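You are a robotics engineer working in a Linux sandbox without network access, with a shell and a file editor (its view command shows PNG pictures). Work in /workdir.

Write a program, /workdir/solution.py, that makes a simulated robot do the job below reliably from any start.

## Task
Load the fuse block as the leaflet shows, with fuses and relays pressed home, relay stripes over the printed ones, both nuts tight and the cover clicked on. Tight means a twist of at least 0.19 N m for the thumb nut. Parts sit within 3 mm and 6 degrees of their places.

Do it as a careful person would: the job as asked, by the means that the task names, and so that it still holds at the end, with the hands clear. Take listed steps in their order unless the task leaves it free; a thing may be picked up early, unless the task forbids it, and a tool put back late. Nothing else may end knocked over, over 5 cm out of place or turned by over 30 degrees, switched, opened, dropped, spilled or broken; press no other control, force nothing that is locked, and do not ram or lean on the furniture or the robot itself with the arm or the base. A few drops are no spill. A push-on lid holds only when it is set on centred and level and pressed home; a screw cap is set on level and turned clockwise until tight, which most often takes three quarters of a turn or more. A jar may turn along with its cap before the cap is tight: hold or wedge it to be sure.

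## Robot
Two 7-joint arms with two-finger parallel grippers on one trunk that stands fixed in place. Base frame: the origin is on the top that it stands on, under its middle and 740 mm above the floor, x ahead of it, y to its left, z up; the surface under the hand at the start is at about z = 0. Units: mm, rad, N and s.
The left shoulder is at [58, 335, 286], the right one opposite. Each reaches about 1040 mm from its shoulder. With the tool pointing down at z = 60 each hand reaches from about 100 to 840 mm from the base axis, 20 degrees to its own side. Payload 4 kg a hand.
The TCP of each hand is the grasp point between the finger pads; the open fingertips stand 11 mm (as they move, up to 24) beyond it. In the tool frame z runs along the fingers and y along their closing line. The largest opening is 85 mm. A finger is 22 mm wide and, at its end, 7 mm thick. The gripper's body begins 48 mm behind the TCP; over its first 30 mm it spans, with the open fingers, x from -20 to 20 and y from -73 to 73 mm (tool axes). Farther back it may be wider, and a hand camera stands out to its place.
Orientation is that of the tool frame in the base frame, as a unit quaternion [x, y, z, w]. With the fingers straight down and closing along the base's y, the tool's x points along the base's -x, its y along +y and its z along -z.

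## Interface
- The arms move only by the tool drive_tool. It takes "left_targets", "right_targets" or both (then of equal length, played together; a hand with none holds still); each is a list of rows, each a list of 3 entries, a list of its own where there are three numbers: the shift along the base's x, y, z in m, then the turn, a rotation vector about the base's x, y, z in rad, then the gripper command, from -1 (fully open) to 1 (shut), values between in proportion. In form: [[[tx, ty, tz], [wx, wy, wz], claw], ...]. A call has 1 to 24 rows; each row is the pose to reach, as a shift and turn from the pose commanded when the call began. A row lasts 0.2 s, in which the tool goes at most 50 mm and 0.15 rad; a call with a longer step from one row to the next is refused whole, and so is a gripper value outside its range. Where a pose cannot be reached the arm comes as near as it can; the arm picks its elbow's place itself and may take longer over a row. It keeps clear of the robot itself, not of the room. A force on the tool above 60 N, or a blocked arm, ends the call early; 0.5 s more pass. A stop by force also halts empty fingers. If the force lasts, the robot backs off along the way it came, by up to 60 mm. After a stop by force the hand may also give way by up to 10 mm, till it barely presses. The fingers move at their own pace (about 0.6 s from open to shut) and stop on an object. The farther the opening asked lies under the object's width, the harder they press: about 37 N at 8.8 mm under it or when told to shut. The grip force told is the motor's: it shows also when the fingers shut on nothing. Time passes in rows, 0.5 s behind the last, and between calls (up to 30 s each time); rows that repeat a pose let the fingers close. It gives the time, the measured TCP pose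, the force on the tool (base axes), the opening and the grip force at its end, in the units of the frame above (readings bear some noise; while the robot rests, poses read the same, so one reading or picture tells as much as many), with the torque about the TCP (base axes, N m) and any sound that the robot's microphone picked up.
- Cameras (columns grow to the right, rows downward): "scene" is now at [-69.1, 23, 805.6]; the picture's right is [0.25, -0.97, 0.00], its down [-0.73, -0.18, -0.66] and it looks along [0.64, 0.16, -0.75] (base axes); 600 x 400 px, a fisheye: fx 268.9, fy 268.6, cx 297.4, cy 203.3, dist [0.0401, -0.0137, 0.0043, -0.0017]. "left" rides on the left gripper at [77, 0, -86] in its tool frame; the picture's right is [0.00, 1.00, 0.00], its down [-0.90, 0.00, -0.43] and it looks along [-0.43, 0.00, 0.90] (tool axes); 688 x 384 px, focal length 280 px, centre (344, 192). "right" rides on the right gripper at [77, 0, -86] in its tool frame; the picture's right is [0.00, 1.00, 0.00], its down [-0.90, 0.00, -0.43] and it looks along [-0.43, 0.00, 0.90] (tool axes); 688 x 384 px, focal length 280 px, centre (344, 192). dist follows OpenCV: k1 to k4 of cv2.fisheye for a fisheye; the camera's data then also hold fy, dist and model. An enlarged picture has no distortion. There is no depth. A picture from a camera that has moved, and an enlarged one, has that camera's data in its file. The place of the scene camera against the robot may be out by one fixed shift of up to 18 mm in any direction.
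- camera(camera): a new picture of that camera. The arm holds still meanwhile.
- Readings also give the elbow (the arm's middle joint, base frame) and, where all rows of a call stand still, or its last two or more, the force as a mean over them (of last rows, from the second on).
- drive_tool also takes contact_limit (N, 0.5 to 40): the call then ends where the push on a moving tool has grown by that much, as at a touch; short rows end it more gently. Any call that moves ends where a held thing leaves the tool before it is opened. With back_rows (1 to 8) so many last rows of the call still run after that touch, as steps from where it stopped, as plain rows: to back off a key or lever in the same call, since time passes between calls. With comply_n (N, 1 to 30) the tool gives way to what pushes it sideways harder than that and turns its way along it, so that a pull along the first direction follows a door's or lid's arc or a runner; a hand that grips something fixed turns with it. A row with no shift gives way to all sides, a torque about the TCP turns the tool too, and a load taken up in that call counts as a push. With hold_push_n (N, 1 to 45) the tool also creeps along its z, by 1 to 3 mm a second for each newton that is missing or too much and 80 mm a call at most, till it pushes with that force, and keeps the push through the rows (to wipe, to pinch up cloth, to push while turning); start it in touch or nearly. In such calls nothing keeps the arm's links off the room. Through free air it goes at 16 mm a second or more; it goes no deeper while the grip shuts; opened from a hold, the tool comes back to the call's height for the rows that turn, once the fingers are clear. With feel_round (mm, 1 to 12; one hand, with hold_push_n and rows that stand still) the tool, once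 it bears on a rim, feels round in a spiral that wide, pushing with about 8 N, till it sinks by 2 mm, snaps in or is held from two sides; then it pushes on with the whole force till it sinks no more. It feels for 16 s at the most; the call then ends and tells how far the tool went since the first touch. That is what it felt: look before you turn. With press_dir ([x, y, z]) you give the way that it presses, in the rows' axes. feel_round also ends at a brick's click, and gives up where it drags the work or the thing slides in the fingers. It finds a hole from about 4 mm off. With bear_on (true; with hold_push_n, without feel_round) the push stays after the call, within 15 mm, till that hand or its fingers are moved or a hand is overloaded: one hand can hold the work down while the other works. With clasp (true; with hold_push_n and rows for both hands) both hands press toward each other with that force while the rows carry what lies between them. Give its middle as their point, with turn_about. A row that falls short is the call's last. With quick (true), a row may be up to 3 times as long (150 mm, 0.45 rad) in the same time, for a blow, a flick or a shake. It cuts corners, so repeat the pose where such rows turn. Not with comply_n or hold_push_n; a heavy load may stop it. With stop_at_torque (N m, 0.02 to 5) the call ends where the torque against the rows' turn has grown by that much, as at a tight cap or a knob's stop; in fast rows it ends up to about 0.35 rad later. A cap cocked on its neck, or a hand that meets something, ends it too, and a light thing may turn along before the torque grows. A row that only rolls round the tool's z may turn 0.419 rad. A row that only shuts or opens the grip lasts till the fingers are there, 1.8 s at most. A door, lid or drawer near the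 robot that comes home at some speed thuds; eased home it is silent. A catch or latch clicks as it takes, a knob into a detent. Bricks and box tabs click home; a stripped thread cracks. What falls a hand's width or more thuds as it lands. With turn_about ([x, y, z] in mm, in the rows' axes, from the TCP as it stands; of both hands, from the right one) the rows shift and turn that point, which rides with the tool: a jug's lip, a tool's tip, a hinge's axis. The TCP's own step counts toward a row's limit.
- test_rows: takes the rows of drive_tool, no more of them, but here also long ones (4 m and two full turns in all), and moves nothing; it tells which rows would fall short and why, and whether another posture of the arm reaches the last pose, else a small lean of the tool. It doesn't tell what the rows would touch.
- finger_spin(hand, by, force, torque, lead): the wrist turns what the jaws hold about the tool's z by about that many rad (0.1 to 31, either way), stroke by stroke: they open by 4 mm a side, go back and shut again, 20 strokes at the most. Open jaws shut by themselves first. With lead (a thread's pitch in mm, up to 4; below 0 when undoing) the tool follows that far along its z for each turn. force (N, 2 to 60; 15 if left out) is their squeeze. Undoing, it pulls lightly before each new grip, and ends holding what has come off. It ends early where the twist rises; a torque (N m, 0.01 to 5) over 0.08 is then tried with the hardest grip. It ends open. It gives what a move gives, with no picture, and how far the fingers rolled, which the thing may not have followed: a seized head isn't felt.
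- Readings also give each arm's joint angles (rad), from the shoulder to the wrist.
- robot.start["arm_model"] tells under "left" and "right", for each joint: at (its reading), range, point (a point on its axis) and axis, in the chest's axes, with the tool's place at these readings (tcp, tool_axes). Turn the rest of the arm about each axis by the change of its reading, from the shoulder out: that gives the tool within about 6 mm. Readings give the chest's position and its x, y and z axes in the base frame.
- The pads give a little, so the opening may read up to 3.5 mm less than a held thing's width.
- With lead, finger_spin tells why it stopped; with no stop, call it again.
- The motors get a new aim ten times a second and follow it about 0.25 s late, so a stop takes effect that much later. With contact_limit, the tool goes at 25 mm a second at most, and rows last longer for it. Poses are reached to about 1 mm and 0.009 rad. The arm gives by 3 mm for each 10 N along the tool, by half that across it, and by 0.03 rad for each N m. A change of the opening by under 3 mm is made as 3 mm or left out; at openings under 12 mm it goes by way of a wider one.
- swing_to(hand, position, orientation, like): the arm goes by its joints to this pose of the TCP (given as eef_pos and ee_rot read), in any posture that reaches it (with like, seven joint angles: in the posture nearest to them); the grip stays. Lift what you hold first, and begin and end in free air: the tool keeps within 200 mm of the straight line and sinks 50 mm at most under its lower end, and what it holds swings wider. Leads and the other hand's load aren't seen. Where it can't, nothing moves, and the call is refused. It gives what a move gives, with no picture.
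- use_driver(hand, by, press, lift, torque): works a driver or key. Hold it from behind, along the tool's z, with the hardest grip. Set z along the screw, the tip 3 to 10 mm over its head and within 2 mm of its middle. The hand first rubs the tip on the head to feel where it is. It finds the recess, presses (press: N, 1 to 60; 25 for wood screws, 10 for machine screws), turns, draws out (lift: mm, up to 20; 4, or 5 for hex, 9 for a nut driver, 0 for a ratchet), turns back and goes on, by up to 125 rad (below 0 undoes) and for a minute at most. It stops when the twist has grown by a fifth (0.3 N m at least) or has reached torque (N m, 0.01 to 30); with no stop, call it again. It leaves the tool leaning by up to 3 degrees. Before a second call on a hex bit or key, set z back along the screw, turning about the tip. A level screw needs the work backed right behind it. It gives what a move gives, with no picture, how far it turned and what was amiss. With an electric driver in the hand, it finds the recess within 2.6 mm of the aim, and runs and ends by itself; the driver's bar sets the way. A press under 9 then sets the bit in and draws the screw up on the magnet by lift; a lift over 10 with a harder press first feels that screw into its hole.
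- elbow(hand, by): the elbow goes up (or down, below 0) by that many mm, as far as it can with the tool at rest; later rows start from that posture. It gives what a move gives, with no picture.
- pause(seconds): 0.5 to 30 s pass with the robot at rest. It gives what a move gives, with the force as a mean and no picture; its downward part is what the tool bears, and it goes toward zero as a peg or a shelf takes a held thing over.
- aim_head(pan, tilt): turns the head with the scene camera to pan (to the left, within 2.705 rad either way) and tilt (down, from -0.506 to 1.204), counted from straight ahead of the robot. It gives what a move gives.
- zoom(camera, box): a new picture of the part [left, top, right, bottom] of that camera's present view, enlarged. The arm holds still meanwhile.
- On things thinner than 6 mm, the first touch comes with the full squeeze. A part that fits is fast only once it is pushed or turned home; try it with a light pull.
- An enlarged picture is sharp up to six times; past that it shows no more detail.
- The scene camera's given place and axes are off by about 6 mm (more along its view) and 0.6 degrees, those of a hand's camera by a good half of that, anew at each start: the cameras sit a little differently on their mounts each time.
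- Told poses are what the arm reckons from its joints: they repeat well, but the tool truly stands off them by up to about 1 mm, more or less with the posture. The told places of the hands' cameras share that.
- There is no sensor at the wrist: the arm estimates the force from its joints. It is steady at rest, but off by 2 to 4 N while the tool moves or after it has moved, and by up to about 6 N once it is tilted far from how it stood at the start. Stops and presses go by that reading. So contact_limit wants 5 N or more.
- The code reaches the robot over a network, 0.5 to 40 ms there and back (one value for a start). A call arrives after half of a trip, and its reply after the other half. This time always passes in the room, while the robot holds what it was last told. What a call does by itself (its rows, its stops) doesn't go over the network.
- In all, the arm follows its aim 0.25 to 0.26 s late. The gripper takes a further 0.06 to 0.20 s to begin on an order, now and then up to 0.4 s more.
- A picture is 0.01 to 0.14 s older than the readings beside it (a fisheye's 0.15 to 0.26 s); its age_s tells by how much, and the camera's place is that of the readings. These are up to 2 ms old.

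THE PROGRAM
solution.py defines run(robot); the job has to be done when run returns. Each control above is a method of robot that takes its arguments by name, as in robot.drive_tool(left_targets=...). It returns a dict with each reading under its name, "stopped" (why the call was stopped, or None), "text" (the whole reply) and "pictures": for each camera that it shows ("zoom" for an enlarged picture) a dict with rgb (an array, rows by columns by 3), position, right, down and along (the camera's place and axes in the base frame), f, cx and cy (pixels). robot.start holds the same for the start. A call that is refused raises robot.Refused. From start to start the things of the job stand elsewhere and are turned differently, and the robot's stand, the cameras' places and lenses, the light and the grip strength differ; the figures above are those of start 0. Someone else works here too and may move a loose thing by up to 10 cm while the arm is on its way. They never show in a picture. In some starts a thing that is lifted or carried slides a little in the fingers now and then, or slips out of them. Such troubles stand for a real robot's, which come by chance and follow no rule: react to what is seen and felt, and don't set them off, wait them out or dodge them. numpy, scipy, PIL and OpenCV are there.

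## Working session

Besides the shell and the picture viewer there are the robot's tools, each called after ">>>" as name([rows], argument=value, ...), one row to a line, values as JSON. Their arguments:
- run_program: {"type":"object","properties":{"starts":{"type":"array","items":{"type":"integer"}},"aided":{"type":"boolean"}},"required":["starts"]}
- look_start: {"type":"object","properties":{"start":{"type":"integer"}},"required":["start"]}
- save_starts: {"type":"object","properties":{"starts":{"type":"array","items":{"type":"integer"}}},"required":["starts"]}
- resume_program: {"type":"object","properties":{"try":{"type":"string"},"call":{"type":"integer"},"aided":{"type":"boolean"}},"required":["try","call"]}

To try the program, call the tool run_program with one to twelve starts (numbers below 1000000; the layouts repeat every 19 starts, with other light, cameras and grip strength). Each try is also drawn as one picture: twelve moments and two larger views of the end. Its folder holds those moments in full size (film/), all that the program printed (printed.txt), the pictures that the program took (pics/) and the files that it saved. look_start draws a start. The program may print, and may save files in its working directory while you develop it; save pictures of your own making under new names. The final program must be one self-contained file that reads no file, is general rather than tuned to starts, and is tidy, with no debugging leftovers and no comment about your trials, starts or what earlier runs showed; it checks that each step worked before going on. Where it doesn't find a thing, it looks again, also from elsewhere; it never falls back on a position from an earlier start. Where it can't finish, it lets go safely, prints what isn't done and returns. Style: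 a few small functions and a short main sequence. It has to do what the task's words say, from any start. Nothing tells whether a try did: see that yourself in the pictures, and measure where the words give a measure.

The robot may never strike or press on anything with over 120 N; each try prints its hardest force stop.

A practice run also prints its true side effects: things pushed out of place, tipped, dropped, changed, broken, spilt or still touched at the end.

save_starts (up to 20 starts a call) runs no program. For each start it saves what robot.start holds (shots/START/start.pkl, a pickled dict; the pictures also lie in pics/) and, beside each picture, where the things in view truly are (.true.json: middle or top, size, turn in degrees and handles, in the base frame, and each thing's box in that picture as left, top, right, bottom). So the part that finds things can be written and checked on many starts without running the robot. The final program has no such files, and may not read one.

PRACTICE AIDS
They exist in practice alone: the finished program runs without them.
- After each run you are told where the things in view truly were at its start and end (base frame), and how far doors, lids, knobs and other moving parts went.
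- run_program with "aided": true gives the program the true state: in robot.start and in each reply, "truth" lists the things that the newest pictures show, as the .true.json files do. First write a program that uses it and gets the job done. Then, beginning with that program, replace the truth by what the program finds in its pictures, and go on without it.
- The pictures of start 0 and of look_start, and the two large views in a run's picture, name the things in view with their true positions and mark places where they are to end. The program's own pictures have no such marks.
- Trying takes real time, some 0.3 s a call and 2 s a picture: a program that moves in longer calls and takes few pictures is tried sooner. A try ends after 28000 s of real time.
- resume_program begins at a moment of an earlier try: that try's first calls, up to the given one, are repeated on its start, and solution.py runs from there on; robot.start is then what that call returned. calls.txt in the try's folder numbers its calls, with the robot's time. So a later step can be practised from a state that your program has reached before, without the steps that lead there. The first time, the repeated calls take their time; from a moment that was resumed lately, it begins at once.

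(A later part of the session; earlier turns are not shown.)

>>> run_program(starts=[24,27,29,30,32,35,37,21,28,31,33,36])

```text
start 24: the program ran to its end; ended at 3560 s after 2138 calls; force stops 0; side effects: none; picture: runs/033_start24/film.png
truly, at the start (base frame, mm): fuse block middle [337.0, -53.0, 23.0], turned 90.0 degrees; main fuse link middle [579.0, -316.0, 8.0], turned -27.0 degrees; fuse puller middle [228.0, -353.0, 19.0], turned 0.0 degrees; yellow fuse middle [246.0, 308.0, 5.0], turned 29.0 degrees; red fuse middle [168.0, -9.0, 5.0], turned 62.0 degrees; green fuse middle [230.0, -124.0, 5.0], turned 84.0 degrees; blue fuse middle [314.0, 263.0, 5.0], turned 173.0 degrees; yellow fuse middle [104.0, -84.0, 5.0], turned -42.0 degrees; orange fuse middle [432.0, 251.0, 5.0], turned -105.0 degrees; green fuse middle [439.0, 47.0, 5.0], turned 92.0 degrees; red fuse middle [473.0, 53.0, 5.0], turned 165.0 degrees; blue fuse middle [108.0, 76.0, 5.0], turned -125.0 degrees; relay middle [432.0, -321.0, 14.0], turned -32.0 degrees; relay middle [173.0, -230.0, 14.0], turned 76.0 degrees; relay middle [432.0, -213.0, 14.0], turned -177.0 degrees; thumb nut middle [293.0, -345.0, 7.0], turned -1.0 degrees
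truly, at the end (base frame, mm): fuse block middle [335.0, -48.0, 23.0], turned 92.0 degrees; main fuse link middle [302.0, 18.0, 35.0], turned -89.0 degrees; fuse puller middle [362.0, 51.0, 25.0], turned 94.0 degrees; yellow fuse middle [370.0, -139.0, 27.0], turned 92.0 degrees; red fuse middle [369.0, -119.0, 27.0], turned 92.0 degrees; green fuse middle [369.0, -99.0, 32.0], turned 92.0 degrees; blue fuse middle [363.0, 21.0, 27.0], turned 92.0 degrees; yellow fuse middle [367.0, -59.0, 27.0], turned -88.0 degrees; orange fuse middle [366.0, -39.0, 27.0], turned -88.0 degrees; green fuse middle [365.0, -19.0, 27.0], turned -88.0 degrees; red fuse middle [364.0, 1.0, 27.0], turned -88.0 degrees; blue fuse middle [367.0, -79.0, 27.0], turned -88.0 degrees; relay middle [305.0, -55.0, 27.0], turned 92.0 degrees; relay middle [309.0, -139.0, 28.0], turned 93.0 degrees; relay middle [307.0, -97.0, 27.0], turned 92.0 degrees; thumb nut middle [301.0, 43.0, 37.0], turned -46.0 degrees
yellow fuse 1: the part is not home
yellow fuse 1: the part is not home
red fuse 2: the part is not home
red fuse 2: the part is not home
red fuse 2: the part is not home
green fuse 3: the fingers missed the part
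green fuse 3: the part is not home
green fuse 3: the part is not home
green fuse 3: the part is not home
green fuse 3: the part is not home
green fuse 3: the part is not home
relay 2: the part is no longer there
fuse puller: the part is not in sight
fuse puller: the part is not in sight
cover: the part is not home
cover: the part is not home
cover: the part is not home
cover: the part is not home
cover: the part is not home
cover: the part is not home
cover: the part is not home
cover: the part is not home
Not done: green fuse 3, cover

start 27: the program ran to its end; ended at 5816 s after 3483 calls; force stops 1, the hardest at 60 N; side effects: none; picture: runs/033_start27/film.png
truly, at the start (base frame, mm): fuse block middle [277.0, 38.0, 23.0], turned -94.0 degrees; main fuse link middle [69.0, -171.0, 8.0], turned 75.0 degrees; fuse puller middle [295.0, -228.0, 19.0], turned 51.0 degrees; yellow fuse middle [411.0, 210.0, 5.0], turned -159.0 degrees; red fuse middle [109.0, 198.0, 5.0], turned -2.0 degrees; green fuse middle [157.0, 308.0, 5.0], turned 116.0 degrees; blue fuse middle [408.0, 145.0, 5.0], turned -125.0 degrees; yellow fuse middle [224.0, 352.0, 5.0], turned -81.0 degrees; orange fuse middle [36.0, 242.0, 5.0], turned 41.0 degrees; green fuse middle [283.0, 377.0, 5.0], turned -17.0 degrees; red fuse middle [136.0, 130.0, 5.0], turned -47.0 degrees; blue fuse middle [361.0, 349.0, 5.0], turned 3.0 degrees; relay middle [170.0, 28.0, 14.0], turned -161.0 degrees; relay middle [122.0, -41.0, 14.0], turned -95.0 degrees; relay middle [423.0, -153.0, 14.0], turned -153.0 degrees; thumb nut middle [348.0, -335.0, 7.0], turned 36.0 degrees
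truly, at the end (base frame, mm): fuse block middle [271.0, 23.0, 23.0], turned -90.0 degrees; main fuse link middle [300.0, -44.0, 35.0], turned -90.0 degrees; yellow fuse middle [66.0, 192.0, 5.0], turned -179.0 degrees; red fuse middle [240.0, 95.0, 27.0], turned 90.0 degrees; green fuse middle [157.0, 308.0, 5.0], turned 116.0 degrees; blue fuse middle [240.0, -45.0, 27.0], turned -90.0 degrees; yellow fuse middle [241.0, 115.0, 27.0], turned 90.0 degrees; orange fuse middle [36.0, 242.0, 5.0], turned 41.0 degrees; green fuse middle [240.0, 75.0, 27.0], turned -90.0 degrees; red fuse middle [240.0, -25.0, 27.0], turned 90.0 degrees; blue fuse middle [240.0, 55.0, 27.0], turned -90.0 degrees; relay middle [301.0, 29.0, 28.0], turned -90.0 degrees; relay middle [301.0, 71.0, 28.0], turned -89.0 degrees; relay middle [563.0, -487.0, 17.0], turned -66.0 degrees; thumb nut middle [300.0, -69.0, 37.0], turned 34.0 degrees; thumb nut middle [300.0, -19.0, 37.0], turned 91.0 degrees
yellow fuse 5: the part does not go in
yellow fuse 5: the part is not in sight
yellow fuse 5: the part is not in sight
orange fuse 6: the part is not in sight
orange fuse 6: the part is not in sight
orange fuse 6: the part is not in sight
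orange fuse 6: the part is not in sight
green fuse 7: the part is not in sight
green fuse 7: the part is not in sight
green fuse 7: the part is not in sight
green fuse 7: the part is not in sight
yellow fuse 5: the part is not in sight
yellow fuse 5: the part is not in sight
yellow fuse 5: the part is not in sight
yellow fuse 5: the part is not in sight
orange fuse 6: the part is not in sight
orange fuse 6: the part is not in sight
orange fuse 6: the part is not in sight
orange fuse 6: the part is not in sight
green fuse 7: the part is not in sight
green fuse 7: the part is not in sight
green fuse 7: the part is not in sight
green fuse 7: the part is not in sight
relay 2: stopped in row 6 (right hand): the held thing left the tool; the commanded pose is now the measured one
relay 1: the part is no longer there
relay 1: the part is no longer there
relay 1: the part is no longer there
relay 1: the fingers came down on something
nut 2: stopped in row 1 (left hand): the force on the tool passed its limit at 60 N (the readings are from after the stop); the commanded pose is now the measured one
fuse puller: the part is not in sight
fuse puller: the part is not in sight
Not done: yellow fuse 5, orange fuse 6, green fuse 7, relay 1

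start 29: the program ran to its end; ended at 4844 s after 2884 calls; force stops 0; side effects: none; picture: runs/033_start29/film.png
truly, at the start (base frame, mm): fuse block middle [330.0, 120.0, 23.0], turned -90.0 degrees; main fuse link middle [185.0, -166.0, 8.0], turned -82.0 degrees; fuse puller middle [250.0, 24.0, 19.0], turned 180.0 degrees; yellow fuse middle [202.0, 240.0, 5.0], turned 156.0 degrees; red fuse middle [239.0, 154.0, 5.0], turned 102.0 degrees; green fuse middle [192.0, 69.0, 5.0], turned -133.0 degrees; blue fuse middle [403.0, 261.0, 5.0], turned 60.0 degrees; yellow fuse middle [529.0, 403.0, 5.0], turned -35.0 degrees; orange fuse middle [473.0, 253.0, 5.0], turned 81.0 degrees; green fuse middle [488.0, 124.0, 5.0], turned 172.0 degrees; red fuse middle [402.0, 432.0, 5.0], turned -61.0 degrees; blue fuse middle [354.0, 261.0, 5.0], turned 100.0 degrees; relay middle [141.0, -14.0, 14.0], turned 104.0 degrees; relay middle [166.0, 130.0, 14.0], turned -46.0 degrees; relay middle [471.0, -55.0, 14.0], turned 119.0 degrees; thumb nut middle [202.0, -4.0, 7.0], turned -58.0 degrees
truly, at the end (base frame, mm): fuse block middle [329.0, 119.0, 23.0], turned -90.0 degrees; main fuse link middle [358.0, 52.0, 35.0], turned -90.0 degrees; fuse puller middle [250.0, 24.0, 19.0], turned 180.0 degrees; yellow fuse middle [202.0, 240.0, 5.0], turned 156.0 degrees; red fuse middle [298.0, 71.0, 27.0], turned 90.0 degrees; green fuse middle [298.0, 171.0, 27.0], turned -90.0 degrees; blue fuse middle [298.0, 151.0, 27.0], turned -90.0 degrees; yellow fuse middle [299.0, 211.0, 27.0], turned -90.0 degrees; orange fuse middle [298.0, 111.0, 27.0], turned -90.0 degrees; green fuse middle [298.0, 91.0, 27.0], turned -90.0 degrees; red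 fuse middle [299.0, 191.0, 31.0], turned -90.0 degrees; blue fuse middle [298.0, 51.0, 27.0], turned -90.0 degrees; relay middle [359.0, 125.0, 27.0], turned -90.0 degrees; relay middle [359.0, 209.0, 27.0], turned -91.0 degrees; relay middle [359.0, 167.0, 28.0], turned -90.0 degrees; thumb nut middle [359.0, 77.0, 37.0], turned 64.0 degrees
red fuse 2: the part is not home
red fuse 2: the part is not home
red fuse 2: the part is not home
red fuse 2: the part is not home
green fuse 3: the part is not home
green fuse 3: the part is not home
green fuse 3: the part is not home
green fuse 3: the part is not home
blue fuse 4: the fingers came down on something
yellow fuse 5: the part is not in sight
yellow fuse 5: the part is not in sight
yellow fuse 5: the part is not in sight
yellow fuse 5: the part is not in sight
red fuse 8: the hands touched
red fuse 8: the hands touched
red fuse 2: the part is not home
red fuse 2: the part is not home
red fuse 2: the part is not home
red fuse 2: the part is not home
yellow fuse 5: the part is not in sight
yellow fuse 5: the part is not in sight
yellow fuse 5: the part is not in sight
yellow fuse 5: the part is not in sight
fuse puller: the part is no longer there
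fuse puller: the part is no longer there
fuse puller: the part is no longer there
fuse puller: the fingers came down on something
fuse puller: the part is no longer there
fuse puller: the part is no longer there
fuse puller: the part is no longer there
fuse puller: the part is no longer there
Not done: red fuse 2, yellow fuse 5, fuse puller

start 30: the program ran to its end; ended at 2756 s after 1565 calls; force stops 0; side effects: none; picture: runs/033_start30/film.png
truly, at the start (base frame, mm): fuse block middle [346.0, -49.0, 23.0], turned -90.0 degrees; main fuse link middle [476.0, -248.0, 8.0], turned -87.0 degrees; fuse puller middle [413.0, -330.0, 19.0], turned -65.0 degrees; yellow fuse middle [250.0, 332.0, 5.0], turned -73.0 degrees; red fuse middle [307.0, 327.0, 5.0], turned -81.0 degrees; green fuse middle [200.0, -65.0, 5.0], turned -33.0 degrees; blue fuse middle [147.0, 0.0, 5.0], turned -150.0 degrees; yellow fuse middle [480.0, 150.0, 5.0], turned 41.0 degrees; orange fuse middle [493.0, 84.0, 5.0], turned -179.0 degrees; green fuse middle [123.0, 169.0, 5.0], turned -157.0 degrees; red fuse middle [185.0, 132.0, 5.0], turned -25.0 degrees; blue fuse middle [418.0, 346.0, 5.0], turned -96.0 degrees; relay middle [146.0, -81.0, 14.0], turned 91.0 degrees; relay middle [349.0, -386.0, 14.0], turned -74.0 degrees; relay middle [239.0, -151.0, 14.0], turned 112.0 degrees; thumb nut middle [114.0, -168.0, 7.0], turned -37.0 degrees
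truly, at the end (base frame, mm): fuse block middle [346.0, -52.0, 23.0], turned -91.0 degrees; main fuse link middle [375.0, -119.0, 35.0], turned -91.0 degrees; fuse puller middle [314.0, -149.0, 25.0], turned -91.0 degrees; yellow fuse middle [316.0, -39.0, 27.0], turned 89.0 degrees; red fuse middle [315.0, -99.0, 27.0], turned 89.0 degrees; green fuse middle [316.0, 1.0, 27.0], turned 89.0 degrees; blue fuse middle [316.0, -19.0, 27.0], turned 89.0 degrees; yellow fuse middle [317.0, 41.0, 27.0], turned -91.0 degrees; orange fuse middle [315.0, -59.0, 27.0], turned -91.0 degrees; green fuse middle [315.0, -79.0, 27.0], turned 89.0 degrees; red fuse middle [317.0, 21.0, 27.0], turned 89.0 degrees; blue fuse middle [315.0, -119.0, 27.0], turned -91.0 degrees; relay middle [378.0, 38.0, 27.0], turned -92.0 degrees; relay middle [377.0, -4.0, 28.0], turned -91.0 degrees; relay middle [376.0, -46.0, 27.0], turned -91.0 degrees; thumb nut middle [375.0, -144.0, 37.0], turned 48.0 degrees
red fuse 8: the part is not home
nut 2: the block is no longer there
The fuse block is loaded.

start 32: the program ran to its end; ended at 3009 s after 1755 calls; force stops 0; side effects: none; picture: runs/033_start32/film.png
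truly, at the start (base frame, mm): fuse block middle [291.0, -4.0, 23.0], turned -88.0 degrees; main fuse link middle [169.0, -335.0, 8.0], turned -7.0 degrees; fuse puller middle [334.0, -244.0, 19.0], turned -162.0 degrees; yellow fuse middle [494.0, 82.0, 5.0], turned -79.0 degrees; red fuse middle [217.0, 390.0, 5.0], turned -19.0 degrees; green fuse middle [160.0, 23.0, 5.0], turned 153.0 degrees; blue fuse middle [271.0, 319.0, 5.0], turned 68.0 degrees; yellow fuse middle [354.0, 313.0, 5.0], turned 171.0 degrees; orange fuse middle [152.0, 342.0, 5.0], turned 136.0 degrees; green fuse middle [50.0, 118.0, 5.0], turned -121.0 degrees; red fuse middle [178.0, 184.0, 5.0], turned 143.0 degrees; blue fuse middle [487.0, 243.0, 5.0], turned -109.0 degrees; relay middle [160.0, -166.0, 14.0], turned 179.0 degrees; relay middle [487.0, -216.0, 14.0], turned -28.0 degrees; relay middle [200.0, -173.0, 14.0], turned 141.0 degrees; thumb nut middle [268.0, -257.0, 7.0], turned -155.0 degrees
truly, at the end (base frame, mm): fuse block middle [289.0, -6.0, 23.0], turned -88.0 degrees; main fuse link middle [321.0, -71.0, 35.0], turned 91.0 degrees; fuse puller middle [261.0, -105.0, 25.0], turned -89.0 degrees; yellow fuse middle [256.0, 85.0, 27.0], turned -88.0 degrees; red fuse middle [260.0, -55.0, 27.0], turned -88.0 degrees; green fuse middle [257.0, 45.0, 27.0], turned -88.0 degrees; blue fuse middle [258.0, 25.0, 27.0], turned 92.0 degrees; yellow fuse middle [258.0, 5.0, 27.0], turned -88.0 degrees; orange fuse middle [259.0, -15.0, 27.0], turned 92.0 degrees; green fuse middle [259.0, -35.0, 27.0], turned 92.0 degrees; red fuse middle [256.0, 65.0, 27.0], turned 92.0 degrees; blue fuse middle [482.0, 225.0, 5.0], turned -111.0 degrees; relay middle [318.0, 43.0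, 27.0], turned -88.0 degrees; relay middle [319.0, 1.0, 27.0], turned -88.0 degrees; relay middle [317.0, 85.0, 27.0], turned -89.0 degrees; thumb nut middle [320.0, -47.0, 37.0], turned 33.0 degrees
yellow fuse 5: the fingers missed the part
yellow fuse 5: the part is not home
blue fuse 9: the fingers missed the part
blue fuse 9: the part is no longer there
blue fuse 9: the part is no longer there
blue fuse 9: the part is no longer there
blue fuse 9: the part is no longer there
blue fuse 9: the part is no longer there
blue fuse 9: stopped in row 3 (right hand): the held thing left the tool; the commanded pose is now the measured one
blue fuse 9: the fingers missed the part
Not done: blue fuse 9

start 35: the program ran to its end; ended at 3091 s after 1738 calls; force stops 0; side effects: none; picture: runs/033_start35/film.png
truly, at the start (base frame, mm): fuse block middle [345.0, 6.0, 23.0], turned -92.0 degrees; main fuse link middle [395.0, -290.0, 8.0], turned -137.0 degrees; fuse puller middle [148.0, -186.0, 19.0], turned -16.0 degrees; yellow fuse middle [486.0, 166.0, 5.0], turned 105.0 degrees; red fuse middle [136.0, 176.0, 5.0], turned 175.0 degrees; green fuse middle [427.0, 377.0, 5.0], turned 105.0 degrees; blue fuse middle [475.0, 262.0, 5.0], turned 26.0 degrees; yellow fuse middle [197.0, 149.0, 5.0], turned 76.0 degrees; orange fuse middle [254.0, 328.0, 5.0], turned 161.0 degrees; green fuse middle [155.0, 323.0, 5.0], turned 35.0 degrees; red fuse middle [168.0, -29.0, 5.0], turned 139.0 degrees; blue fuse middle [328.0, 350.0, 5.0], turned 88.0 degrees; relay middle [129.0, -86.0, 14.0], turned -178.0 degrees; relay middle [179.0, 84.0, 14.0], turned -102.0 degrees; relay middle [484.0, -167.0, 14.0], turned 127.0 degrees; thumb nut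 middle [168.0, -92.0, 7.0], turned 29.0 degrees
truly, at the end (base frame, mm): fuse block middle [344.0, 4.0, 23.0], turned -93.0 degrees; main fuse link middle [371.0, -65.0, 35.0], turned -92.0 degrees; yellow fuse middle [318.0, 97.0, 27.0], turned -93.0 degrees; red fuse middle [317.0, 77.0, 27.0], turned 87.0 degrees; green fuse middle [316.0, 57.0, 27.0], turned -93.0 degrees; blue fuse middle [311.0, -63.0, 27.0], turned -93.0 degrees; yellow fuse middle [314.0, 17.0, 27.0], turned 87.0 degrees; orange fuse middle [313.0, -3.0, 27.0], turned 87.0 degrees; green fuse middle [313.0, -23.0, 27.0], turned 87.0 degrees; red fuse middle [312.0, -43.0, 27.0], turned 87.0 degrees; blue fuse middle [315.0, 37.0, 27.0], turned -93.0 degrees; relay middle [375.0, 8.0, 27.0], turned -93.0 degrees; relay middle [378.0, 92.0, 27.0], turned -93.0 degrees; relay middle [377.0, 50.0, 27.0], turned -93.0 degrees; thumb nut middle [373.0, -39.0, 37.0], turned 127.0 degrees; thumb nut middle [370.0, -89.0, 37.0], turned -60.0 degrees
yellow fuse 5: the fingers missed the part
green fuse 7: the fingers missed the part
nut 1: stopped in row 6 (left hand): the held thing left the tool; the commanded pose is now the measured one
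nut 1: stopped (right hand): the held thing left the tool; the commanded pose is now the measured one
The fuse block is loaded.

start 37: the program ran to its end; ended at 3555 s after 2018 calls; force stops 0; side effects: none; picture: runs/033_start37/film.png
truly, at the start (base frame, mm): fuse block middle [295.0, -49.0, 23.0], turned -92.0 degrees; fuse puller middle [243.0, 115.0, 19.0], turned -61.0 degrees; yellow fuse middle [290.0, 310.0, 5.0], turned -169.0 degrees; red fuse middle [94.0, 105.0, 5.0], turned 177.0 degrees; green fuse middle [411.0, 283.0, 5.0], turned -89.0 degrees; blue fuse middle [16.0, 201.0, 5.0], turned -121.0 degrees; yellow fuse middle [406.0, 108.0, 5.0], turned 89.0 degrees; orange fuse middle [154.0, 175.0, 5.0], turned 102.0 degrees; green fuse middle [131.0, -24.0, 5.0], turned 83.0 degrees; red fuse middle [478.0, 231.0, 5.0], turned -76.0 degrees; blue fuse middle [438.0, 172.0, 5.0], turned -168.0 degrees; relay middle [195.0, 65.0, 14.0], turned -62.0 degrees; relay middle [136.0, -211.0, 14.0], turned 166.0 degrees; relay middle [192.0, -277.0, 14.0], turned 139.0 degrees; thumb nut middle [117.0, -108.0, 7.0], turned 23.0 degrees; thumb nut middle [260.0, -368.0, 7.0], turned 152.0 degrees
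truly, at the end (base frame, mm): fuse block middle [295.0, -55.0, 23.0], turned -90.0 degrees; main fuse link middle [324.0, -121.0, 35.0], turned 89.0 degrees; fuse puller middle [263.0, -152.0, 25.0], turned -90.0 degrees; yellow fuse middle [264.0, -43.0, 27.0], turned 90.0 degrees; red fuse middle [264.0, 17.0, 27.0], turned 90.0 degrees; green fuse middle [264.0, -3.0, 27.0], turned -90.0 degrees; blue fuse middle [264.0, -123.0, 27.0], turned -90.0 degrees; yellow fuse middle [264.0, 37.0, 27.0], turned -90.0 degrees; orange fuse middle [264.0, -63.0, 27.0], turned 90.0 degrees; green fuse middle [264.0, -83.0, 27.0], turned 90.0 degrees; red fuse middle [264.0, -103.0, 27.0], turned -90.0 degrees; blue fuse middle [264.0, -23.0, 27.0], turned -90.0 degrees; relay middle [325.0, 35.0, 27.0], turned -90.0 degrees; relay middle [325.0, -7.0, 27.0], turned -90.0 degrees; relay middle [325.0, -49.0, 27.0], turned -90.0 degrees; thumb nut middle [324.0, -97.0, 37.0], turned -28.0 degrees
blue fuse 4: the part is no longer there
orange fuse 6: the part is not in sight
blue fuse 9: the block is no longer there
main link: the fingers came down on something
main link: the fingers came down on something
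main link: the part cannot be taken
fuse puller: the part does not go in
fuse puller: the fingers came down on something
The fuse block is loaded.

start 21: the program ran to its end; ended at 3492 s after 1949 calls; force stops 0; side effects: none; picture: runs/033_start21/film.png
truly, at the start (base frame, mm): fuse block middle [330.0, 20.0, 23.0], turned -90.0 degrees; main fuse link middle [237.0, -264.0, 8.0], turned -160.0 degrees; fuse puller middle [324.0, -331.0, 19.0], turned 20.0 degrees; yellow fuse middle [169.0, 50.0, 5.0], turned -1.0 degrees; red fuse middle [498.0, 287.0, 5.0], turned -118.0 degrees; green fuse middle [392.0, 364.0, 5.0], turned -81.0 degrees; blue fuse middle [166.0, 296.0, 5.0], turned -172.0 degrees; yellow fuse middle [415.0, 66.0, 5.0], turned -1.0 degrees; orange fuse middle [232.0, 54.0, 5.0], turned -83.0 degrees; green fuse middle [94.0, 65.0, 5.0], turned 109.0 degrees; red fuse middle [216.0, -43.0, 5.0], turned 39.0 degrees; blue fuse middle [126.0, 229.0, 5.0], turned 36.0 degrees; relay middle [145.0, -48.0, 14.0], turned -42.0 degrees; relay middle [193.0, -200.0, 14.0], turned -87.0 degrees; relay middle [123.0, -258.0, 19.0], turned -82.0 degrees; thumb nut middle [127.0, -229.0, 7.0], turned 1.0 degrees
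truly, at the end (base frame, mm): fuse block middle [329.0, 19.0, 23.0], turned -90.0 degrees; main fuse link middle [358.0, -48.0, 35.0], turned 90.0 degrees; yellow fuse middle [299.0, 111.0, 27.0], turned -90.0 degrees; red fuse middle [299.0, 91.0, 27.0], turned -90.0 degrees; green fuse middle [299.0, 71.0, 27.0], turned -90.0 degrees; blue fuse middle [298.0, -49.0, 27.0], turned 90.0 degrees; yellow fuse middle [299.0, 31.0, 27.0], turned -90.0 degrees; orange fuse middle [299.0, 11.0, 27.0], turned -90.0 degrees; green fuse middle [298.0, -9.0, 27.0], turned -90.0 degrees; red fuse middle [298.0, -29.0, 27.0], turned 90.0 degrees; blue fuse middle [299.0, 51.0, 27.0], turned 90.0 degrees; relay middle [360.0, 67.0, 28.0], turned -90.0 degrees; relay middle [360.0, 109.0, 27.0], turned -90.0 degrees; relay middle [116.0, -257.0, 14.0], turned 115.0 degrees; thumb nut middle [359.0, -23.0, 37.0], turned -136.0 degrees; thumb nut middle [359.0, -73.0, 37.0], turned 131.0 degrees
yellow fuse 1: the part is not home
yellow fuse 1: the part is not home
yellow fuse 1: the part is not home
green fuse 7: stopped (right hand): the held thing left the tool; the commanded pose is now the measured one
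blue fuse 9: the hands touched
relay 3: the part is no longer there
relay 3: the part is no longer there
relay 3: the part is no longer there
relay 3: the part is no longer there
relay 3: the part is not in sight
relay 3: the part is no longer there
relay 3: the part is not in sight
relay 3: the part is no longer there
nut 1: stopped in row 4 (right hand): the held thing left the tool; the commanded pose is now the measured one
nut 2: the fingers came down on something
nut 2: the part is not in its seat
nut 2: the part is no longer there
nut 2: the part is no longer there
nut 2: the part is no longer there
nut 2: the part is no longer there
nut 2: the part cannot be taken
Not done: relay 3, nut 2

start 28: the program ran to its end; ended at 4060 s after 2568 calls; force stops 0; side effects: none; picture: runs/033_start28/film.png
truly, at the start (base frame, mm): fuse block middle [378.0, -208.0, 23.0], turned 89.0 degrees; main fuse link middle [175.0, -374.0, 8.0], turned 136.0 degrees; fuse puller middle [147.0, -262.0, 19.0], turned 99.0 degrees; yellow fuse middle [341.0, 164.0, 5.0], turned -95.0 degrees; red fuse middle [541.0, 147.0, 5.0], turned 17.0 degrees; green fuse middle [470.0, 131.0, 5.0], turned -29.0 degrees; blue fuse middle [192.0, 59.0, 5.0], turned -19.0 degrees; yellow fuse middle [492.0, -231.0, 5.0], turned -151.0 degrees; orange fuse middle [481.0, -68.0, 5.0], turned -57.0 degrees; green fuse middle [83.0, 98.0, 5.0], turned -104.0 degrees; red fuse middle [474.0, 24.0, 5.0], turned -91.0 degrees; blue fuse middle [374.0, -56.0, 5.0], turned -82.0 degrees; relay middle [445.0, -459.0, 14.0], turned -131.0 degrees; relay middle [244.0, -411.0, 14.0], turned 131.0 degrees; relay middle [375.0, -414.0, 14.0], turned 149.0 degrees; thumb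 nut middle [253.0, -472.0, 7.0], turned 74.0 degrees
truly, at the end (base frame, mm): fuse block middle [378.0, -210.0, 23.0], turned 90.0 degrees; main fuse link middle [347.0, -143.0, 35.0], turned 90.0 degrees; fuse puller middle [147.0, -262.0, 19.0], turned 99.0 degrees; yellow fuse middle [409.0, -302.0, 27.0], turned -90.0 degrees; red fuse middle [409.0, -162.0, 27.0], turned -90.0 degrees; green fuse middle [409.0, -262.0, 27.0], turned -90.0 degrees; blue fuse middle [409.0, -142.0, 27.0], turned -90.0 degrees; yellow fuse middle [409.0, -221.0, 31.0], turned 90.0 degrees; orange fuse middle [409.0, -202.0, 27.0], turned 90.0 degrees; green fuse middle [409.0, -182.0, 31.0], turned 90.0 degrees; red fuse middle [409.0, -282.0, 27.0], turned -90.0 degrees; blue fuse middle [409.0, -242.0, 31.0], turned 90.0 degrees; relay middle [348.0, -300.0, 27.0], turned 91.0 degrees; relay middle [348.0, -216.0, 27.0], turned 91.0 degrees; relay middle [348.0, -258.0, 27.0], turned 90.0 degrees; thumb nut middle [70.0, -443.0, 7.0], turned 134.0 degrees
blue fuse 4: the part is not home
blue fuse 4: the part is not home
blue fuse 4: the part is not home
blue fuse 4: the part is not home
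yellow fuse 5: the part is not in sight
yellow fuse 5: the part is not in sight
yellow fuse 5: the part is not in sight
yellow fuse 5: the part is not home
green fuse 7: the part is not home
green fuse 7: the part is not home
green fuse 7: the part is not home
blue fuse 4: the part is not home
blue fuse 4: the part is not home
blue fuse 4: the part is not home
blue fuse 4: the part is not home
yellow fuse 5: the part is not home
yellow fuse 5: the part is not home
yellow fuse 5: the part is not home
yellow fuse 5: the part is not home
green fuse 7: the part is not home
green fuse 7: the part is not home
green fuse 7: the part is not home
green fuse 7: the part is not home
relay 3: the fingers came down on something
relay 3: the fingers came down on something
relay 3: the fingers came down on something
nut 2: the part is not in sight
nut 2: the part is not in sight
nut 2: the part is not in sight
nut 2: the part is not in sight
nut 2: the part is not in sight
nut 2: the part is not in sight
nut 2: the part is not in sight
nut 2: the part is not in sight
fuse puller: the part is no longer there
fuse puller: the part is no longer there
fuse puller: the part is no longer there
fuse puller: the part is no longer there
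fuse puller: the part is not in sight
fuse puller: the part is no longer there
fuse puller: the part is no longer there
fuse puller: the part is no longer there
Not done: blue fuse 4, yellow fuse 5, green fuse 7, nut 2, fuse puller

start 31: the program ran to its end; ended at 5097 s after 3067 calls; force stops 0; side effects: none; picture: runs/033_start31/film.png
truly, at the start (base frame, mm): fuse block middle [320.0, 46.0, 23.0], turned -86.0 degrees; main fuse link middle [506.0, -254.0, 8.0], turned -17.0 degrees; fuse puller middle [168.0, 21.0, 19.0], turned 5.0 degrees; yellow fuse middle [472.0, 194.0, 5.0], turned -64.0 degrees; red fuse middle [79.0, 133.0, 5.0], turned 69.0 degrees; green fuse middle [343.0, 302.0, 26.0], turned -90.0 degrees; blue fuse middle [481.0, 262.0, 5.0], turned 8.0 degrees; yellow fuse middle [172.0, 205.0, 5.0], turned -46.0 degrees; orange fuse middle [195.0, 69.0, 5.0], turned 101.0 degrees; green fuse middle [419.0, 136.0, 5.0], turned 14.0 degrees; red fuse middle [398.0, 349.0, 5.0], turned 27.0 degrees; blue fuse middle [329.0, 392.0, 5.0], turned -143.0 degrees; relay middle [169.0, -127.0, 14.0], turned 165.0 degrees; relay middle [227.0, -230.0, 14.0], turned 105.0 degrees; relay middle [318.0, -265.0, 14.0], turned -68.0 degrees; thumb nut middle [126.0, -206.0, 7.0], turned -134.0 degrees
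truly, at the end (base frame, mm): fuse block middle [322.0, 44.0, 23.0], turned -86.0 degrees; main fuse link middle [357.0, -20.0, 35.0], turned 93.0 degrees; yellow fuse middle [284.0, 133.0, 27.0], turned -86.0 degrees; red fuse middle [285.0, 113.0, 27.0], turned 94.0 degrees; green fuse middle [343.0, 302.0, 26.0], turned -90.0 degrees; blue fuse middle [296.0, -26.0, 27.0], turned -86.0 degrees; yellow fuse middle [290.0, 54.0, 27.0], turned 94.0 degrees; orange fuse middle [292.0, 34.0, 27.0], turned -86.0 degrees; green fuse middle [287.0, 93.0, 27.0], turned -86.0 degrees; red fuse middle [295.0, -6.0, 27.0], turned -86.0 degrees; blue fuse middle [289.0, 74.0, 27.0], turned -86.0 degrees; relay middle [348.0, 94.0, 27.0], turned -85.0 degrees; relay middle [345.0, 136.0, 27.0], turned -87.0 degrees; relay middle [352.0, 51.0, 34.0], turned 0.0 degrees; thumb nut middle [359.0, -46.0, 37.0], turned -180.0 degrees; thumb nut middle [355.0, 4.0, 37.0], turned -145.0 degrees
yellow fuse 1: the part is not home
yellow fuse 1: the part is not home
yellow fuse 1: the part is not home
green fuse 7: the part is not in sight
green fuse 7: the part is not in sight
green fuse 7: the part is not in sight
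green fuse 7: the part is not in sight
green fuse 7: the part is not in sight
green fuse 7: the part is not in sight
green fuse 7: the part is not in sight
green fuse 7: the part is not in sight
relay 2: stopped (left hand): the held thing left the tool; the commanded pose is now the measured one
relay 2: the fingers missed the part
relay 3: the part is not in sight
relay 3: the part is not in sight
relay 3: the part is not in sight
relay 3: the part is not in sight
relay 3: the part is not in sight
relay 3: the part is not in sight
relay 3: the part is not in sight
relay 3: the part is not in sight
nut 2: stopped in row 4 (left hand): the held thing left the tool; the commanded pose is now the measured one
nut 2: the part is not in its seat
nut 2: the part cannot be taken
nut 2: the part cannot be taken
nut 2: the part is no longer there
nut 2: the part is not in sight
nut 2: the part is no longer there
Not done: green fuse 7, relay 3, nut 2

start 33: the program ran to its end; ended at 3001 s after 1684 calls; force stops 0; side effects: none; picture: runs/033_start33/film.png
truly, at the start (base frame, mm): fuse block middle [338.0, 3.0, 23.0], turned -91.0 degrees; main fuse link middle [506.0, -257.0, 8.0], turned 135.0 degrees; fuse puller middle [252.0, -61.0, 19.0], turned -139.0 degrees; yellow fuse middle [468.0, 143.0, 5.0], turned 63.0 degrees; red fuse middle [73.0, 178.0, 5.0], turned -41.0 degrees; green fuse middle [455.0, 206.0, 5.0], turned -176.0 degrees; blue fuse middle [292.0, 161.0, 5.0], turned -17.0 degrees; yellow fuse middle [365.0, 404.0, 5.0], turned 125.0 degrees; orange fuse middle [178.0, 93.0, 5.0], turned -103.0 degrees; green fuse middle [486.0, 285.0, 5.0], turned -32.0 degrees; red fuse middle [402.0, 155.0, 5.0], turned 92.0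 degrees; blue fuse middle [502.0, 210.0, 5.0], turned 8.0 degrees; relay middle [172.0, -158.0, 14.0], turned 142.0 degrees; relay middle [225.0, 1.0, 14.0], turned 173.0 degrees; relay middle [379.0, -227.0, 16.0], turned 25.0 degrees; thumb nut middle [244.0, -235.0, 7.0], turned 121.0 degrees
truly, at the end (base frame, mm): fuse block middle [334.0, -23.0, 23.0], turned -93.0 degrees; main fuse link middle [361.0, -90.0, 35.0], turned 87.0 degrees; fuse puller middle [299.0, -119.0, 25.0], turned 87.0 degrees; yellow fuse middle [304.0, -9.0, 27.0], turned -93.0 degrees; red fuse middle [301.0, -69.0, 27.0], turned 87.0 degrees; green fuse middle [302.0, -49.0, 27.0], turned -93.0 degrees; blue fuse middle [300.0, -89.0, 27.0], turned -93.0 degrees; yellow fuse middle [308.0, 71.0, 27.0], turned -93.0 degrees; orange fuse middle [303.0, -29.0, 27.0], turned -93.0 degrees; green fuse middle [306.0, 31.0, 27.0], turned -93.0 degrees; red fuse middle [307.0, 51.0, 27.0], turned -93.0 degrees; blue fuse middle [305.0, 11.0, 27.0], turned -93.0 degrees; relay middle [367.0, 24.0, 27.0], turned -93.0 degrees; relay middle [365.0, -18.0, 28.0], turned -93.0 degrees; relay middle [369.0, 66.0, 27.0], turned -93.0 degrees; thumb nut middle [362.0, -66.0, 37.0], turned -56.0 degrees
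yellow fuse 1: the part is not home
yellow fuse 1: the part is not home
nut 1: stopped in row 14 (right hand): the held thing left the tool; the commanded pose is now the measured one
The fuse block is loaded.

start 36: the program ran to its end; ended at 4440 s after 2737 calls; force stops 0; side effects: none; picture: runs/033_start36/film.png
truly, at the start (base frame, mm): fuse block middle [323.0, 141.0, 23.0], turned -91.0 degrees; main fuse link middle [273.0, -163.0, 8.0], turned 82.0 degrees; yellow fuse middle [374.0, 441.0, 5.0], turned -158.0 degrees; red fuse middle [220.0, 64.0, 5.0], turned 59.0 degrees; green fuse middle [568.0, 301.0, 5.0], turned -46.0 degrees; blue fuse middle [243.0, 452.0, 5.0], turned -161.0 degrees; yellow fuse middle [191.0, 341.0, 5.0], turned -92.0 degrees; orange fuse middle [467.0, 283.0, 5.0], turned -76.0 degrees; green fuse middle [130.0, 67.0, 5.0], turned 135.0 degrees; red fuse middle [141.0, 247.0, 5.0], turned 99.0 degrees; blue fuse middle [558.0, 243.0, 5.0], turned -84.0 degrees; relay middle [294.0, -28.0, 14.0], turned -175.0 degrees; relay middle [214.0, 194.0, 14.0], turned 156.0 degrees; relay middle [407.0, -156.0, 14.0], turned 162.0 degrees; thumb nut middle [100.0, 144.0, 7.0], turned 130.0 degrees; thumb nut middle [367.0, -209.0, 7.0], turned -65.0 degrees
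truly, at the end (base frame, mm): fuse block middle [309.0, 140.0, 23.0], turned -87.0 degrees; main fuse link middle [342.0, 75.0, 35.0], turned 93.0 degrees; fuse puller middle [283.0, 41.0, 25.0], turned 93.0 degrees; yellow fuse middle [273.0, 197.0, 39.0], turned -87.0 degrees; green fuse middle [275.0, 189.0, 27.0], turned -87.0 degrees; blue fuse middle [282.0, 70.0, 27.0], turned -87.0 degrees; yellow fuse middle [272.0, 230.0, 27.0], turned 93.0 degrees; orange fuse middle [278.0, 130.0, 27.0], turned -87.0 degrees; green fuse middle [280.0, 110.0, 27.0], turned 93.0 degrees; red fuse middle [281.0, 90.0, 27.0], turned 93.0 degrees; blue fuse middle [276.0, 170.0, 27.0], turned -87.0 degrees; relay middle [338.0, 148.0, 27.0], turned -87.0 degrees; relay middle [333.0, 231.0, 27.0], turned -87.0 degrees; relay middle [336.0, 189.0, 27.0], turned -87.0 degrees; thumb nut middle [341.0, 100.0, 37.0], turned -51.0 degrees; thumb nut middle [344.0, 50.0, 37.0], turned -21.0 degrees
red fuse 2: the fingers missed the part
green fuse 3: the part is not home
green fuse 3: the part is not home
green fuse 3: the part is not home
green fuse 3: the part is not home
yellow fuse 5: the part is not in its seat
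yellow fuse 5: the part is not in sight
yellow fuse 5: the part is not in sight
yellow fuse 5: the part is not in sight
red fuse 8: the hands touched
yellow fuse 5: the part is not in sight
yellow fuse 5: the part is not in sight
yellow fuse 5: the part is not in sight
yellow fuse 5: the part is not in sight
fuse puller: the part is no longer there
cover: the part is not home
cover: the part is not home
cover: the part is not home
cover: the part is not home
cover: the part is not home
cover: the part is not home
cover: the part is not home
cover: the part is not home
Not done: yellow fuse 5, cover
```

```bash
cd /workdir; for r in runs/033_*; do echo $r; grep -E "pressed|seated" $r/log.txt | awk '/pressed/{p=$0} /seated/{if(p!=""){print p " || " $0; p=""}}' | sed -E 's/ +/ /g; s/\|[0-9]+\]/]/g; s/at \[[^]]*\] up \[[^]]*\]//' | grep "pressed 0" | head -6 | cut -c1-150; done
```

```text
runs/033_start21
[84] pressed 0 [-2.3 -0.15 4.92] [-3.7 -6.8 26.5] || [87] seated d009 q 0.67  [-0. 0. 3.7 -0. 0. 0. ]
[421] pressed 0 [-1.35 0.06 2.96] [-2.8 -2.9 25.5] || [424] seated d069 q 0.66  [-0. 0. 3.7 -0. 0. -0. ]
[1320] pressed 0 [-1.2 0.31 -0.7 ] [1.7 1.3 5. ] || [1323] seated d215 q 0.91  [-0. -0.1 -0.4 -0. -0. 0. ]
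[1387] pressed 0 [-0.82 1.26 -1.08] [ 2.2 -0.3 1.9] || [1390] seated d228 q 0.8  [ 0. 0.1 0.1 -0. 0. 0. ]
[1774] pressed 0 [ 0.34 -0.98 -2.36] [-1.2 4.5 1.3] || [1777] seated d261 q 0.56  [-0. -0. -5. 0. -0. -0.]
[1915] pressed 0 [-0.2 -0.27 -0.38] [-1. 2.9 2.3] || [1918] seated d286 q 0.91  [-0. -0. -1.3 0. 0. 0. ]
runs/033_start24
[83] pressed 0 [ 0.47 -1.15 2.08] [-3. 6.3 26.6] || [86] seated d009 q 0.65  [-0. -0. 3. 0. 0. 0.]
[179] pressed 0 [ 0.49 -0.84 2.17] [-5.3 6.7 25.9] || [182] seated d029 q 0.65  [ 0. -0. 3.7 0. 0. 0. ]
[351] pressed 0 [ 2.28 -0.85 -0.57] [-4.6 5.1 25.1] || [354] seated d063 q 0.62  [ 0. -0. 3.7 -0. 0. 0. ]
[483] pressed 0 [0.04 0.3 1.39] [-2.3 -3.2 25.8] || [486] seated d084 q 0.75  [-0. -0. 3.8 0. -0. -0. ]
[716] pressed 0 [ 0.8 -1.39 1.8 ] [-3. 7.2 25.5] || [719] seated d118 q 0.67  [ 0. -0. 3.9 -0. 0. 0. ]
[1018] pressed 0 [-2.11 1.37 7.02] [ 1.2 0.7 -0.6] || [1021] seated d183 q 0.46  [ 0. -0. -6.2 -0. -0. -0. ]
runs/033_start27
[259] pressed 0 [-0.01 1.04 2.82] [-5. -5.1 26.2] || [262] seated d037 q 0.61  [ 0. 0. 3.1 -0. 0. 0. ]
[2561] pressed 0 [ 5.56 -1.63 -0.65] [-1. 2. 2.2] || [2564] seated d273 q 0.6  [ 0. 0.1 -5.6 0. -0. 0. ]
[2586] pressed 0 [ 1.56 0.99 -0.87] [-0.5 0.9 1.4] || [2589] seated d280 q 0.72  [-0. 0. 0. -0. 0. 0.]
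[2929] pressed 0 [-0.09 1.35 -0.75] [-0.4 0.5 2.8] || [2932] seated d307 q 0.85  [-0. -0. 0.1 0. 0. -0. ]
[3448] pressed 0 [ 1.13 0.85 -0.7 ] [0.9 0.8 1.5] || [3451] seated d351 q 0.89  [ 0. -0.1 -1.4 0. -0. 0. ]
runs/033_start28
[264] pressed 0 [-1.99 0.07 1.88] [-4.6 9.7 26.6] || [267] seated d036 q 0.68  [-0. -0. 2.8 0. 0. 0. ]
[571] pressed 0 [-4.87 -0.23 4.17] [-5.1 7.8 25.5] || [574] seated d075 q 0.44  [ 0. -0. 3.6 0. 0. 0. ]
[711] pressed 0 [-3.09 0.32 2.86] [-5.8 8.7 25.6] || [714] seated d098 q 0.6  [ 0. -0. 3.8 0. 0. -0. ]
[1415] pressed 0 [-2.77 0.26 -1.08] [0. 2.8 3.4] || [1418] seated d242 q 0.87  [ 0. -0.1 -1.1 -0. 0. 0. ]
[1461] pressed 0 [ 1.33 -1.53 -1.08] [ 1. -2.7 2.5] || [1464] seated d252 q 0.79  [ 0. 0. -0.1 0. 0. 0. ]
runs/033_start29
[160] pressed 0 [-5.5 -1.02 5.07] [-6.7 -8. 25.7] || [163] seated d019 q 0.61  [ 0. 0. 3.1 -0. 0. 0. ]
[274] pressed 0 [-3.67 0.16 3.52] [-4.1 -8.1 27. ] || [277] seated d044 q 0.56  [ 0. -0. 3.1 0. 0. -0. ]
[920] pressed 0 [-2.7 -0.34 2.69] [-5.4 -7.5 25.7] || [923] seated d145 q 0.68  [-0. 0. 3.5 -0. 0. -0. ]
[2023] pressed 0 [-0.2 1.52 -1.13] [-2.9 1.5 4.6] || [2026] seated d321 q 0.89  [-0. -0.1 -0.3 -0. -0. -0. ]
[2053] pressed 0 [-2.2 -0.57 0.01] [-0.1 -0.2 1.3] || [2056] seated d328 q 0.74  [-0. 0.1 -0. -0. 0. -0. ]
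[2396] pressed 0 [-0.71 -0.67 -0.71] [0.2 0.1 0.3] || [2399] seated d355 q 0.85  [-0. 0. -0.1 -0. -0. 0. ]
runs/033_start30
[79] pressed 0 [-2.27 1.25 0.96] [-3.4 -6.2 25.1] || [82] seated d009 q 0.45  [ 0. 0. 3.9 -0. 0. -0. ]
[312] pressed 0 [0.56 1.81 0.58] [-4.2 4.8 24.3] || [315] seated d045 q 0.68  [-0. 0. 3.7 -0. -0. 0. ]
[368] pressed 0 [-3.08 1.38 0.85] [-2.6 -5. 26. ] || [371] seated d055 q 0.64  [-0. 0. 3.3 -0. 0. 0. ]
[426] pressed 0 [1.4 1.59 1.12] [-5.2 6.4 27. ] || [429] seated d065 q 0.58  [-0. 0. 4.4 0. -0. 0. ]
[486] pressed 0 [2.42 1.36 1.81] [-5.5 3.6 27.2] || [489] seated d075 q 0.57  [-0. 0. 3.8 -0. -0. 0. ]
[773] pressed 0 [-0.04 0.5 -0.11] [ 0.6 -0.7 0.1] || [776] seated d127 q 0.86  [ 0. 0.2 -1.4 0. -0. -0. ]
runs/033_start31
[79] pressed 0 [-3.71 0.19 1.21] [-3. -7.8 25.9] || [82] seated d009 q 0.51  [ 0. 0. 4.1 -0. 0. -0. ]
[233] pressed 0 [-2.69 -0.45 1.98] [-3.7 -3.1 25.8] || [236] seated d042 q 0.57  [ 0. 0. 3.4 -0. 0. 0. ]
[387] pressed 0 [-1.85 -0.62 1.51] [-1.8 -7. 25.1] || [390] seated d068 q 0.56  [ 0. 0. 4.2 0. 0. -0. ]
[2322] pressed 0 [-2.07 -1.34 -2.02] [-0.7 1.1 2.1] || [2325] seated d332 q 0.7  [ 0. 0. -1. 0. 0. -0.]
[2352] pressed 0 [-0.84 -0.92 -0.75] [ 0.3 -1.4 1.1] || [2355] seated d339 q 0.63  [ 0. 0.1 0.1 -0. -0. -0. ]
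[2740] pressed 0 [ 0.44 1.08 -2.81] [-2.3 -0.6 -0.5] || [2743] seated d372 q 0.68  [ 0. -0. -7.1 -0. -0. -0. ]
runs/033_start32
[367] pressed 0 [-0.85 1.16 2.57] [-4.3 -4.2 25.4] || [370] seated d054 q 0.59  [-0. 0. 4.1 -0. 0. -0. ]
[472] pressed 0 [ 4.41 -0.07 0.53] [-3.7 3.1 26.5] || [475] seated d072 q 0.93  [-0. -0. 0.2 0. -0. 0. ]
[522] pressed 0 [3.65 0.23 1.07] [-3.9 2.7 25.3] || [525] seated d080 q 0.7  [-0. 0.1 3.8 -0. -0. 0. ]
[987] pressed 0 [ 1.01 0.51 -1.45] [-2.8 -0.1 0.5] || [990] seated d156 q 0.82  [-0. 0.1 -1.2 0. -0. -0. ]
[1015] pressed 0 [ 2.88 -0.47 -0.95] [ 0.1 -1.8 0. ] || [1018] seated d163 q 0.77  [ 0. 0. -0. -0. -0. -0.]
[1370] pressed 0 [ 1.97 -0.68 2.07] [ 0.7 -2.7 1.3] || [1373] seated d192 q 0.76  [ 0. -0. -0.2 0. -0. -0. ]
runs/033_start33
[77] pressed 0 [-1.8 -0.36 0.48] [-4.8 -5.2 26.5] || [80] seated d009 q 0.56  [-0. 0. 4.3 -0. 0. 0. ]
[215] pressed 0 [-4.96 -1.4 8.05] [ 4.6 -6.4 25.3] || [218] seated d039 q 0.76  [-0. -0. -2.7 0. -0. -0. ]
[287] pressed 0 [-2.18 -0.16 2.17] [-5.2 -6.2 26.1] || [290] seated d052 q 0.72  [ 0. 0. 5.3 0. 0. -0. ]
[823] pressed 0 [ 0.55 -1.36 -1.84] [ 0. -0.6 2. ] || [826] seated d145 q 0.84  [-0. -0. -1.3 0. 0. 0. ]
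[851] pressed 0 [ 1.72 0.36 -2.03] [ 1. -0.7 0.8] || [854] seated d152 q 0.85  [-0. 0.1 -0.1 0. 0. -0. ]
[1292] pressed 0 [ 1.73 -0.46 -0.09] [ 0.2 0. -0.2] || [1295] seated d186 q 0.75  [-0. 0.1 -0.6 -0. -0. 0. ]
runs/033_start35
[80] pressed 0 [-1.55 -0.7 2.71] [-3. -7.1 25.9] || [83] seated d009 q 0.69  [-0. 0. 3.6 -0. -0. -0. ]
[207] pressed 0 [-2.16 -0.78 0.36] [-3.2 -5.2 25.6] || [210] seated d028 q 0.63  [ 0. -0. 3.6 0. 0. 0. ]
[258] pressed 0 [-0.76 -0.6 2.74] [-2.9 -4.3 25.9] || [261] seated d038 q 0.65  [ 0. 0. 3.8 0. 0. -0. ]
[534] pressed 0 [-1.93 0.74 2.3 ] [-3.4 6.5 26.9] || [537] seated d079 q 0.68  [-0. 0. 4.1 -0. -0. 0. ]
[873] pressed 0 [-0.03 -1.78 11.71] [ 0.2 -1.7 2.3] || [876] seated d139 q 0.74  [ 0. 0. 1.5 -0. 0. 0. ]
[941] pressed 0 [ 1.13 -0.5 -0.83] [ 0.4 -0.9 2.3] || [944] seated d152 q 0.8  [-0. -0. 0.2 0. -0. -0. ]
runs/033_start36
[238] pressed 0 [-2.4 -0.78 3.46] [-5.5 -8.1 26.2] || [241] seated d031 q 0.56  [ 0. -0. 3.8 0. 0. -0. ]
[398] pressed 0 [-2.26 -0.56 3.55] [ -2.9 -10.8 25.9] || [401] seated d065 q 0.63  [ 0. -0. 4.3 -0. 0. 0. ]
[1708] pressed 0 [-0.76 -1.02 -0.91] [-0.2 1.1 5.2] || [1711] seated d266 q 0.91  [-0. -0. -1.4 0. 0. -0. ]
[1734] pressed 0 [-0.3 -0.71 -0.89] [-1.3 -0.3 7.2] || [1737] seated d273 q 0.84  [-0. 0. 0.1 -0. -0. -0. ]
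[2083] pressed 0 [-1. -0.81 2.33] [ 0.6 -0.3 2.3] || [2086] seated d302 q 0.77  [-0. 0. -0.2 -0. -0. 0. ]
[2538] pressed 0 [ 0.18 -1.19 7.95] [ 0.8 -1.4 2.7] || [2541] seated d339 q 0.94  [-0. -0.1 -2.1 0. -0. 0. ]
runs/033_start37
[776] pressed 0 [1.59 1.66 6.52] [-3.5 6.8 25.9] || [779] seated d105 q 0.72  [ 0. 0. 3.2 0. -0. 0. ]
[1083] pressed 0 [-0.21 0.22 -0.95] [ 1.2 -0.3 3.5] || [1086] seated d156 q 0.62  [ 0. 0.1 -1.3 0. 0. -0. ]
[1110] pressed 0 [0.12 1.64 1.75] [-0.1 3.1 3.3] || [1113] seated d163 q 0.79  [ 0. 0.1 0.1 -0. 0. 0. ]
[1485] pressed 0 [-0.72 -0.36 -0.55] [-0.9 1.1 1. ] || [1488] seated d193 q 0.73  [-0. 0. 0.2 -0. -0. -0. ]
[1983] pressed 0 [-1.04 -0.04 -0.19] [-1.2 1.8 1.6] || [1986] seated d246 q 0.96  [ 0. 0.1 -2. -0. -0. -0. ]
```

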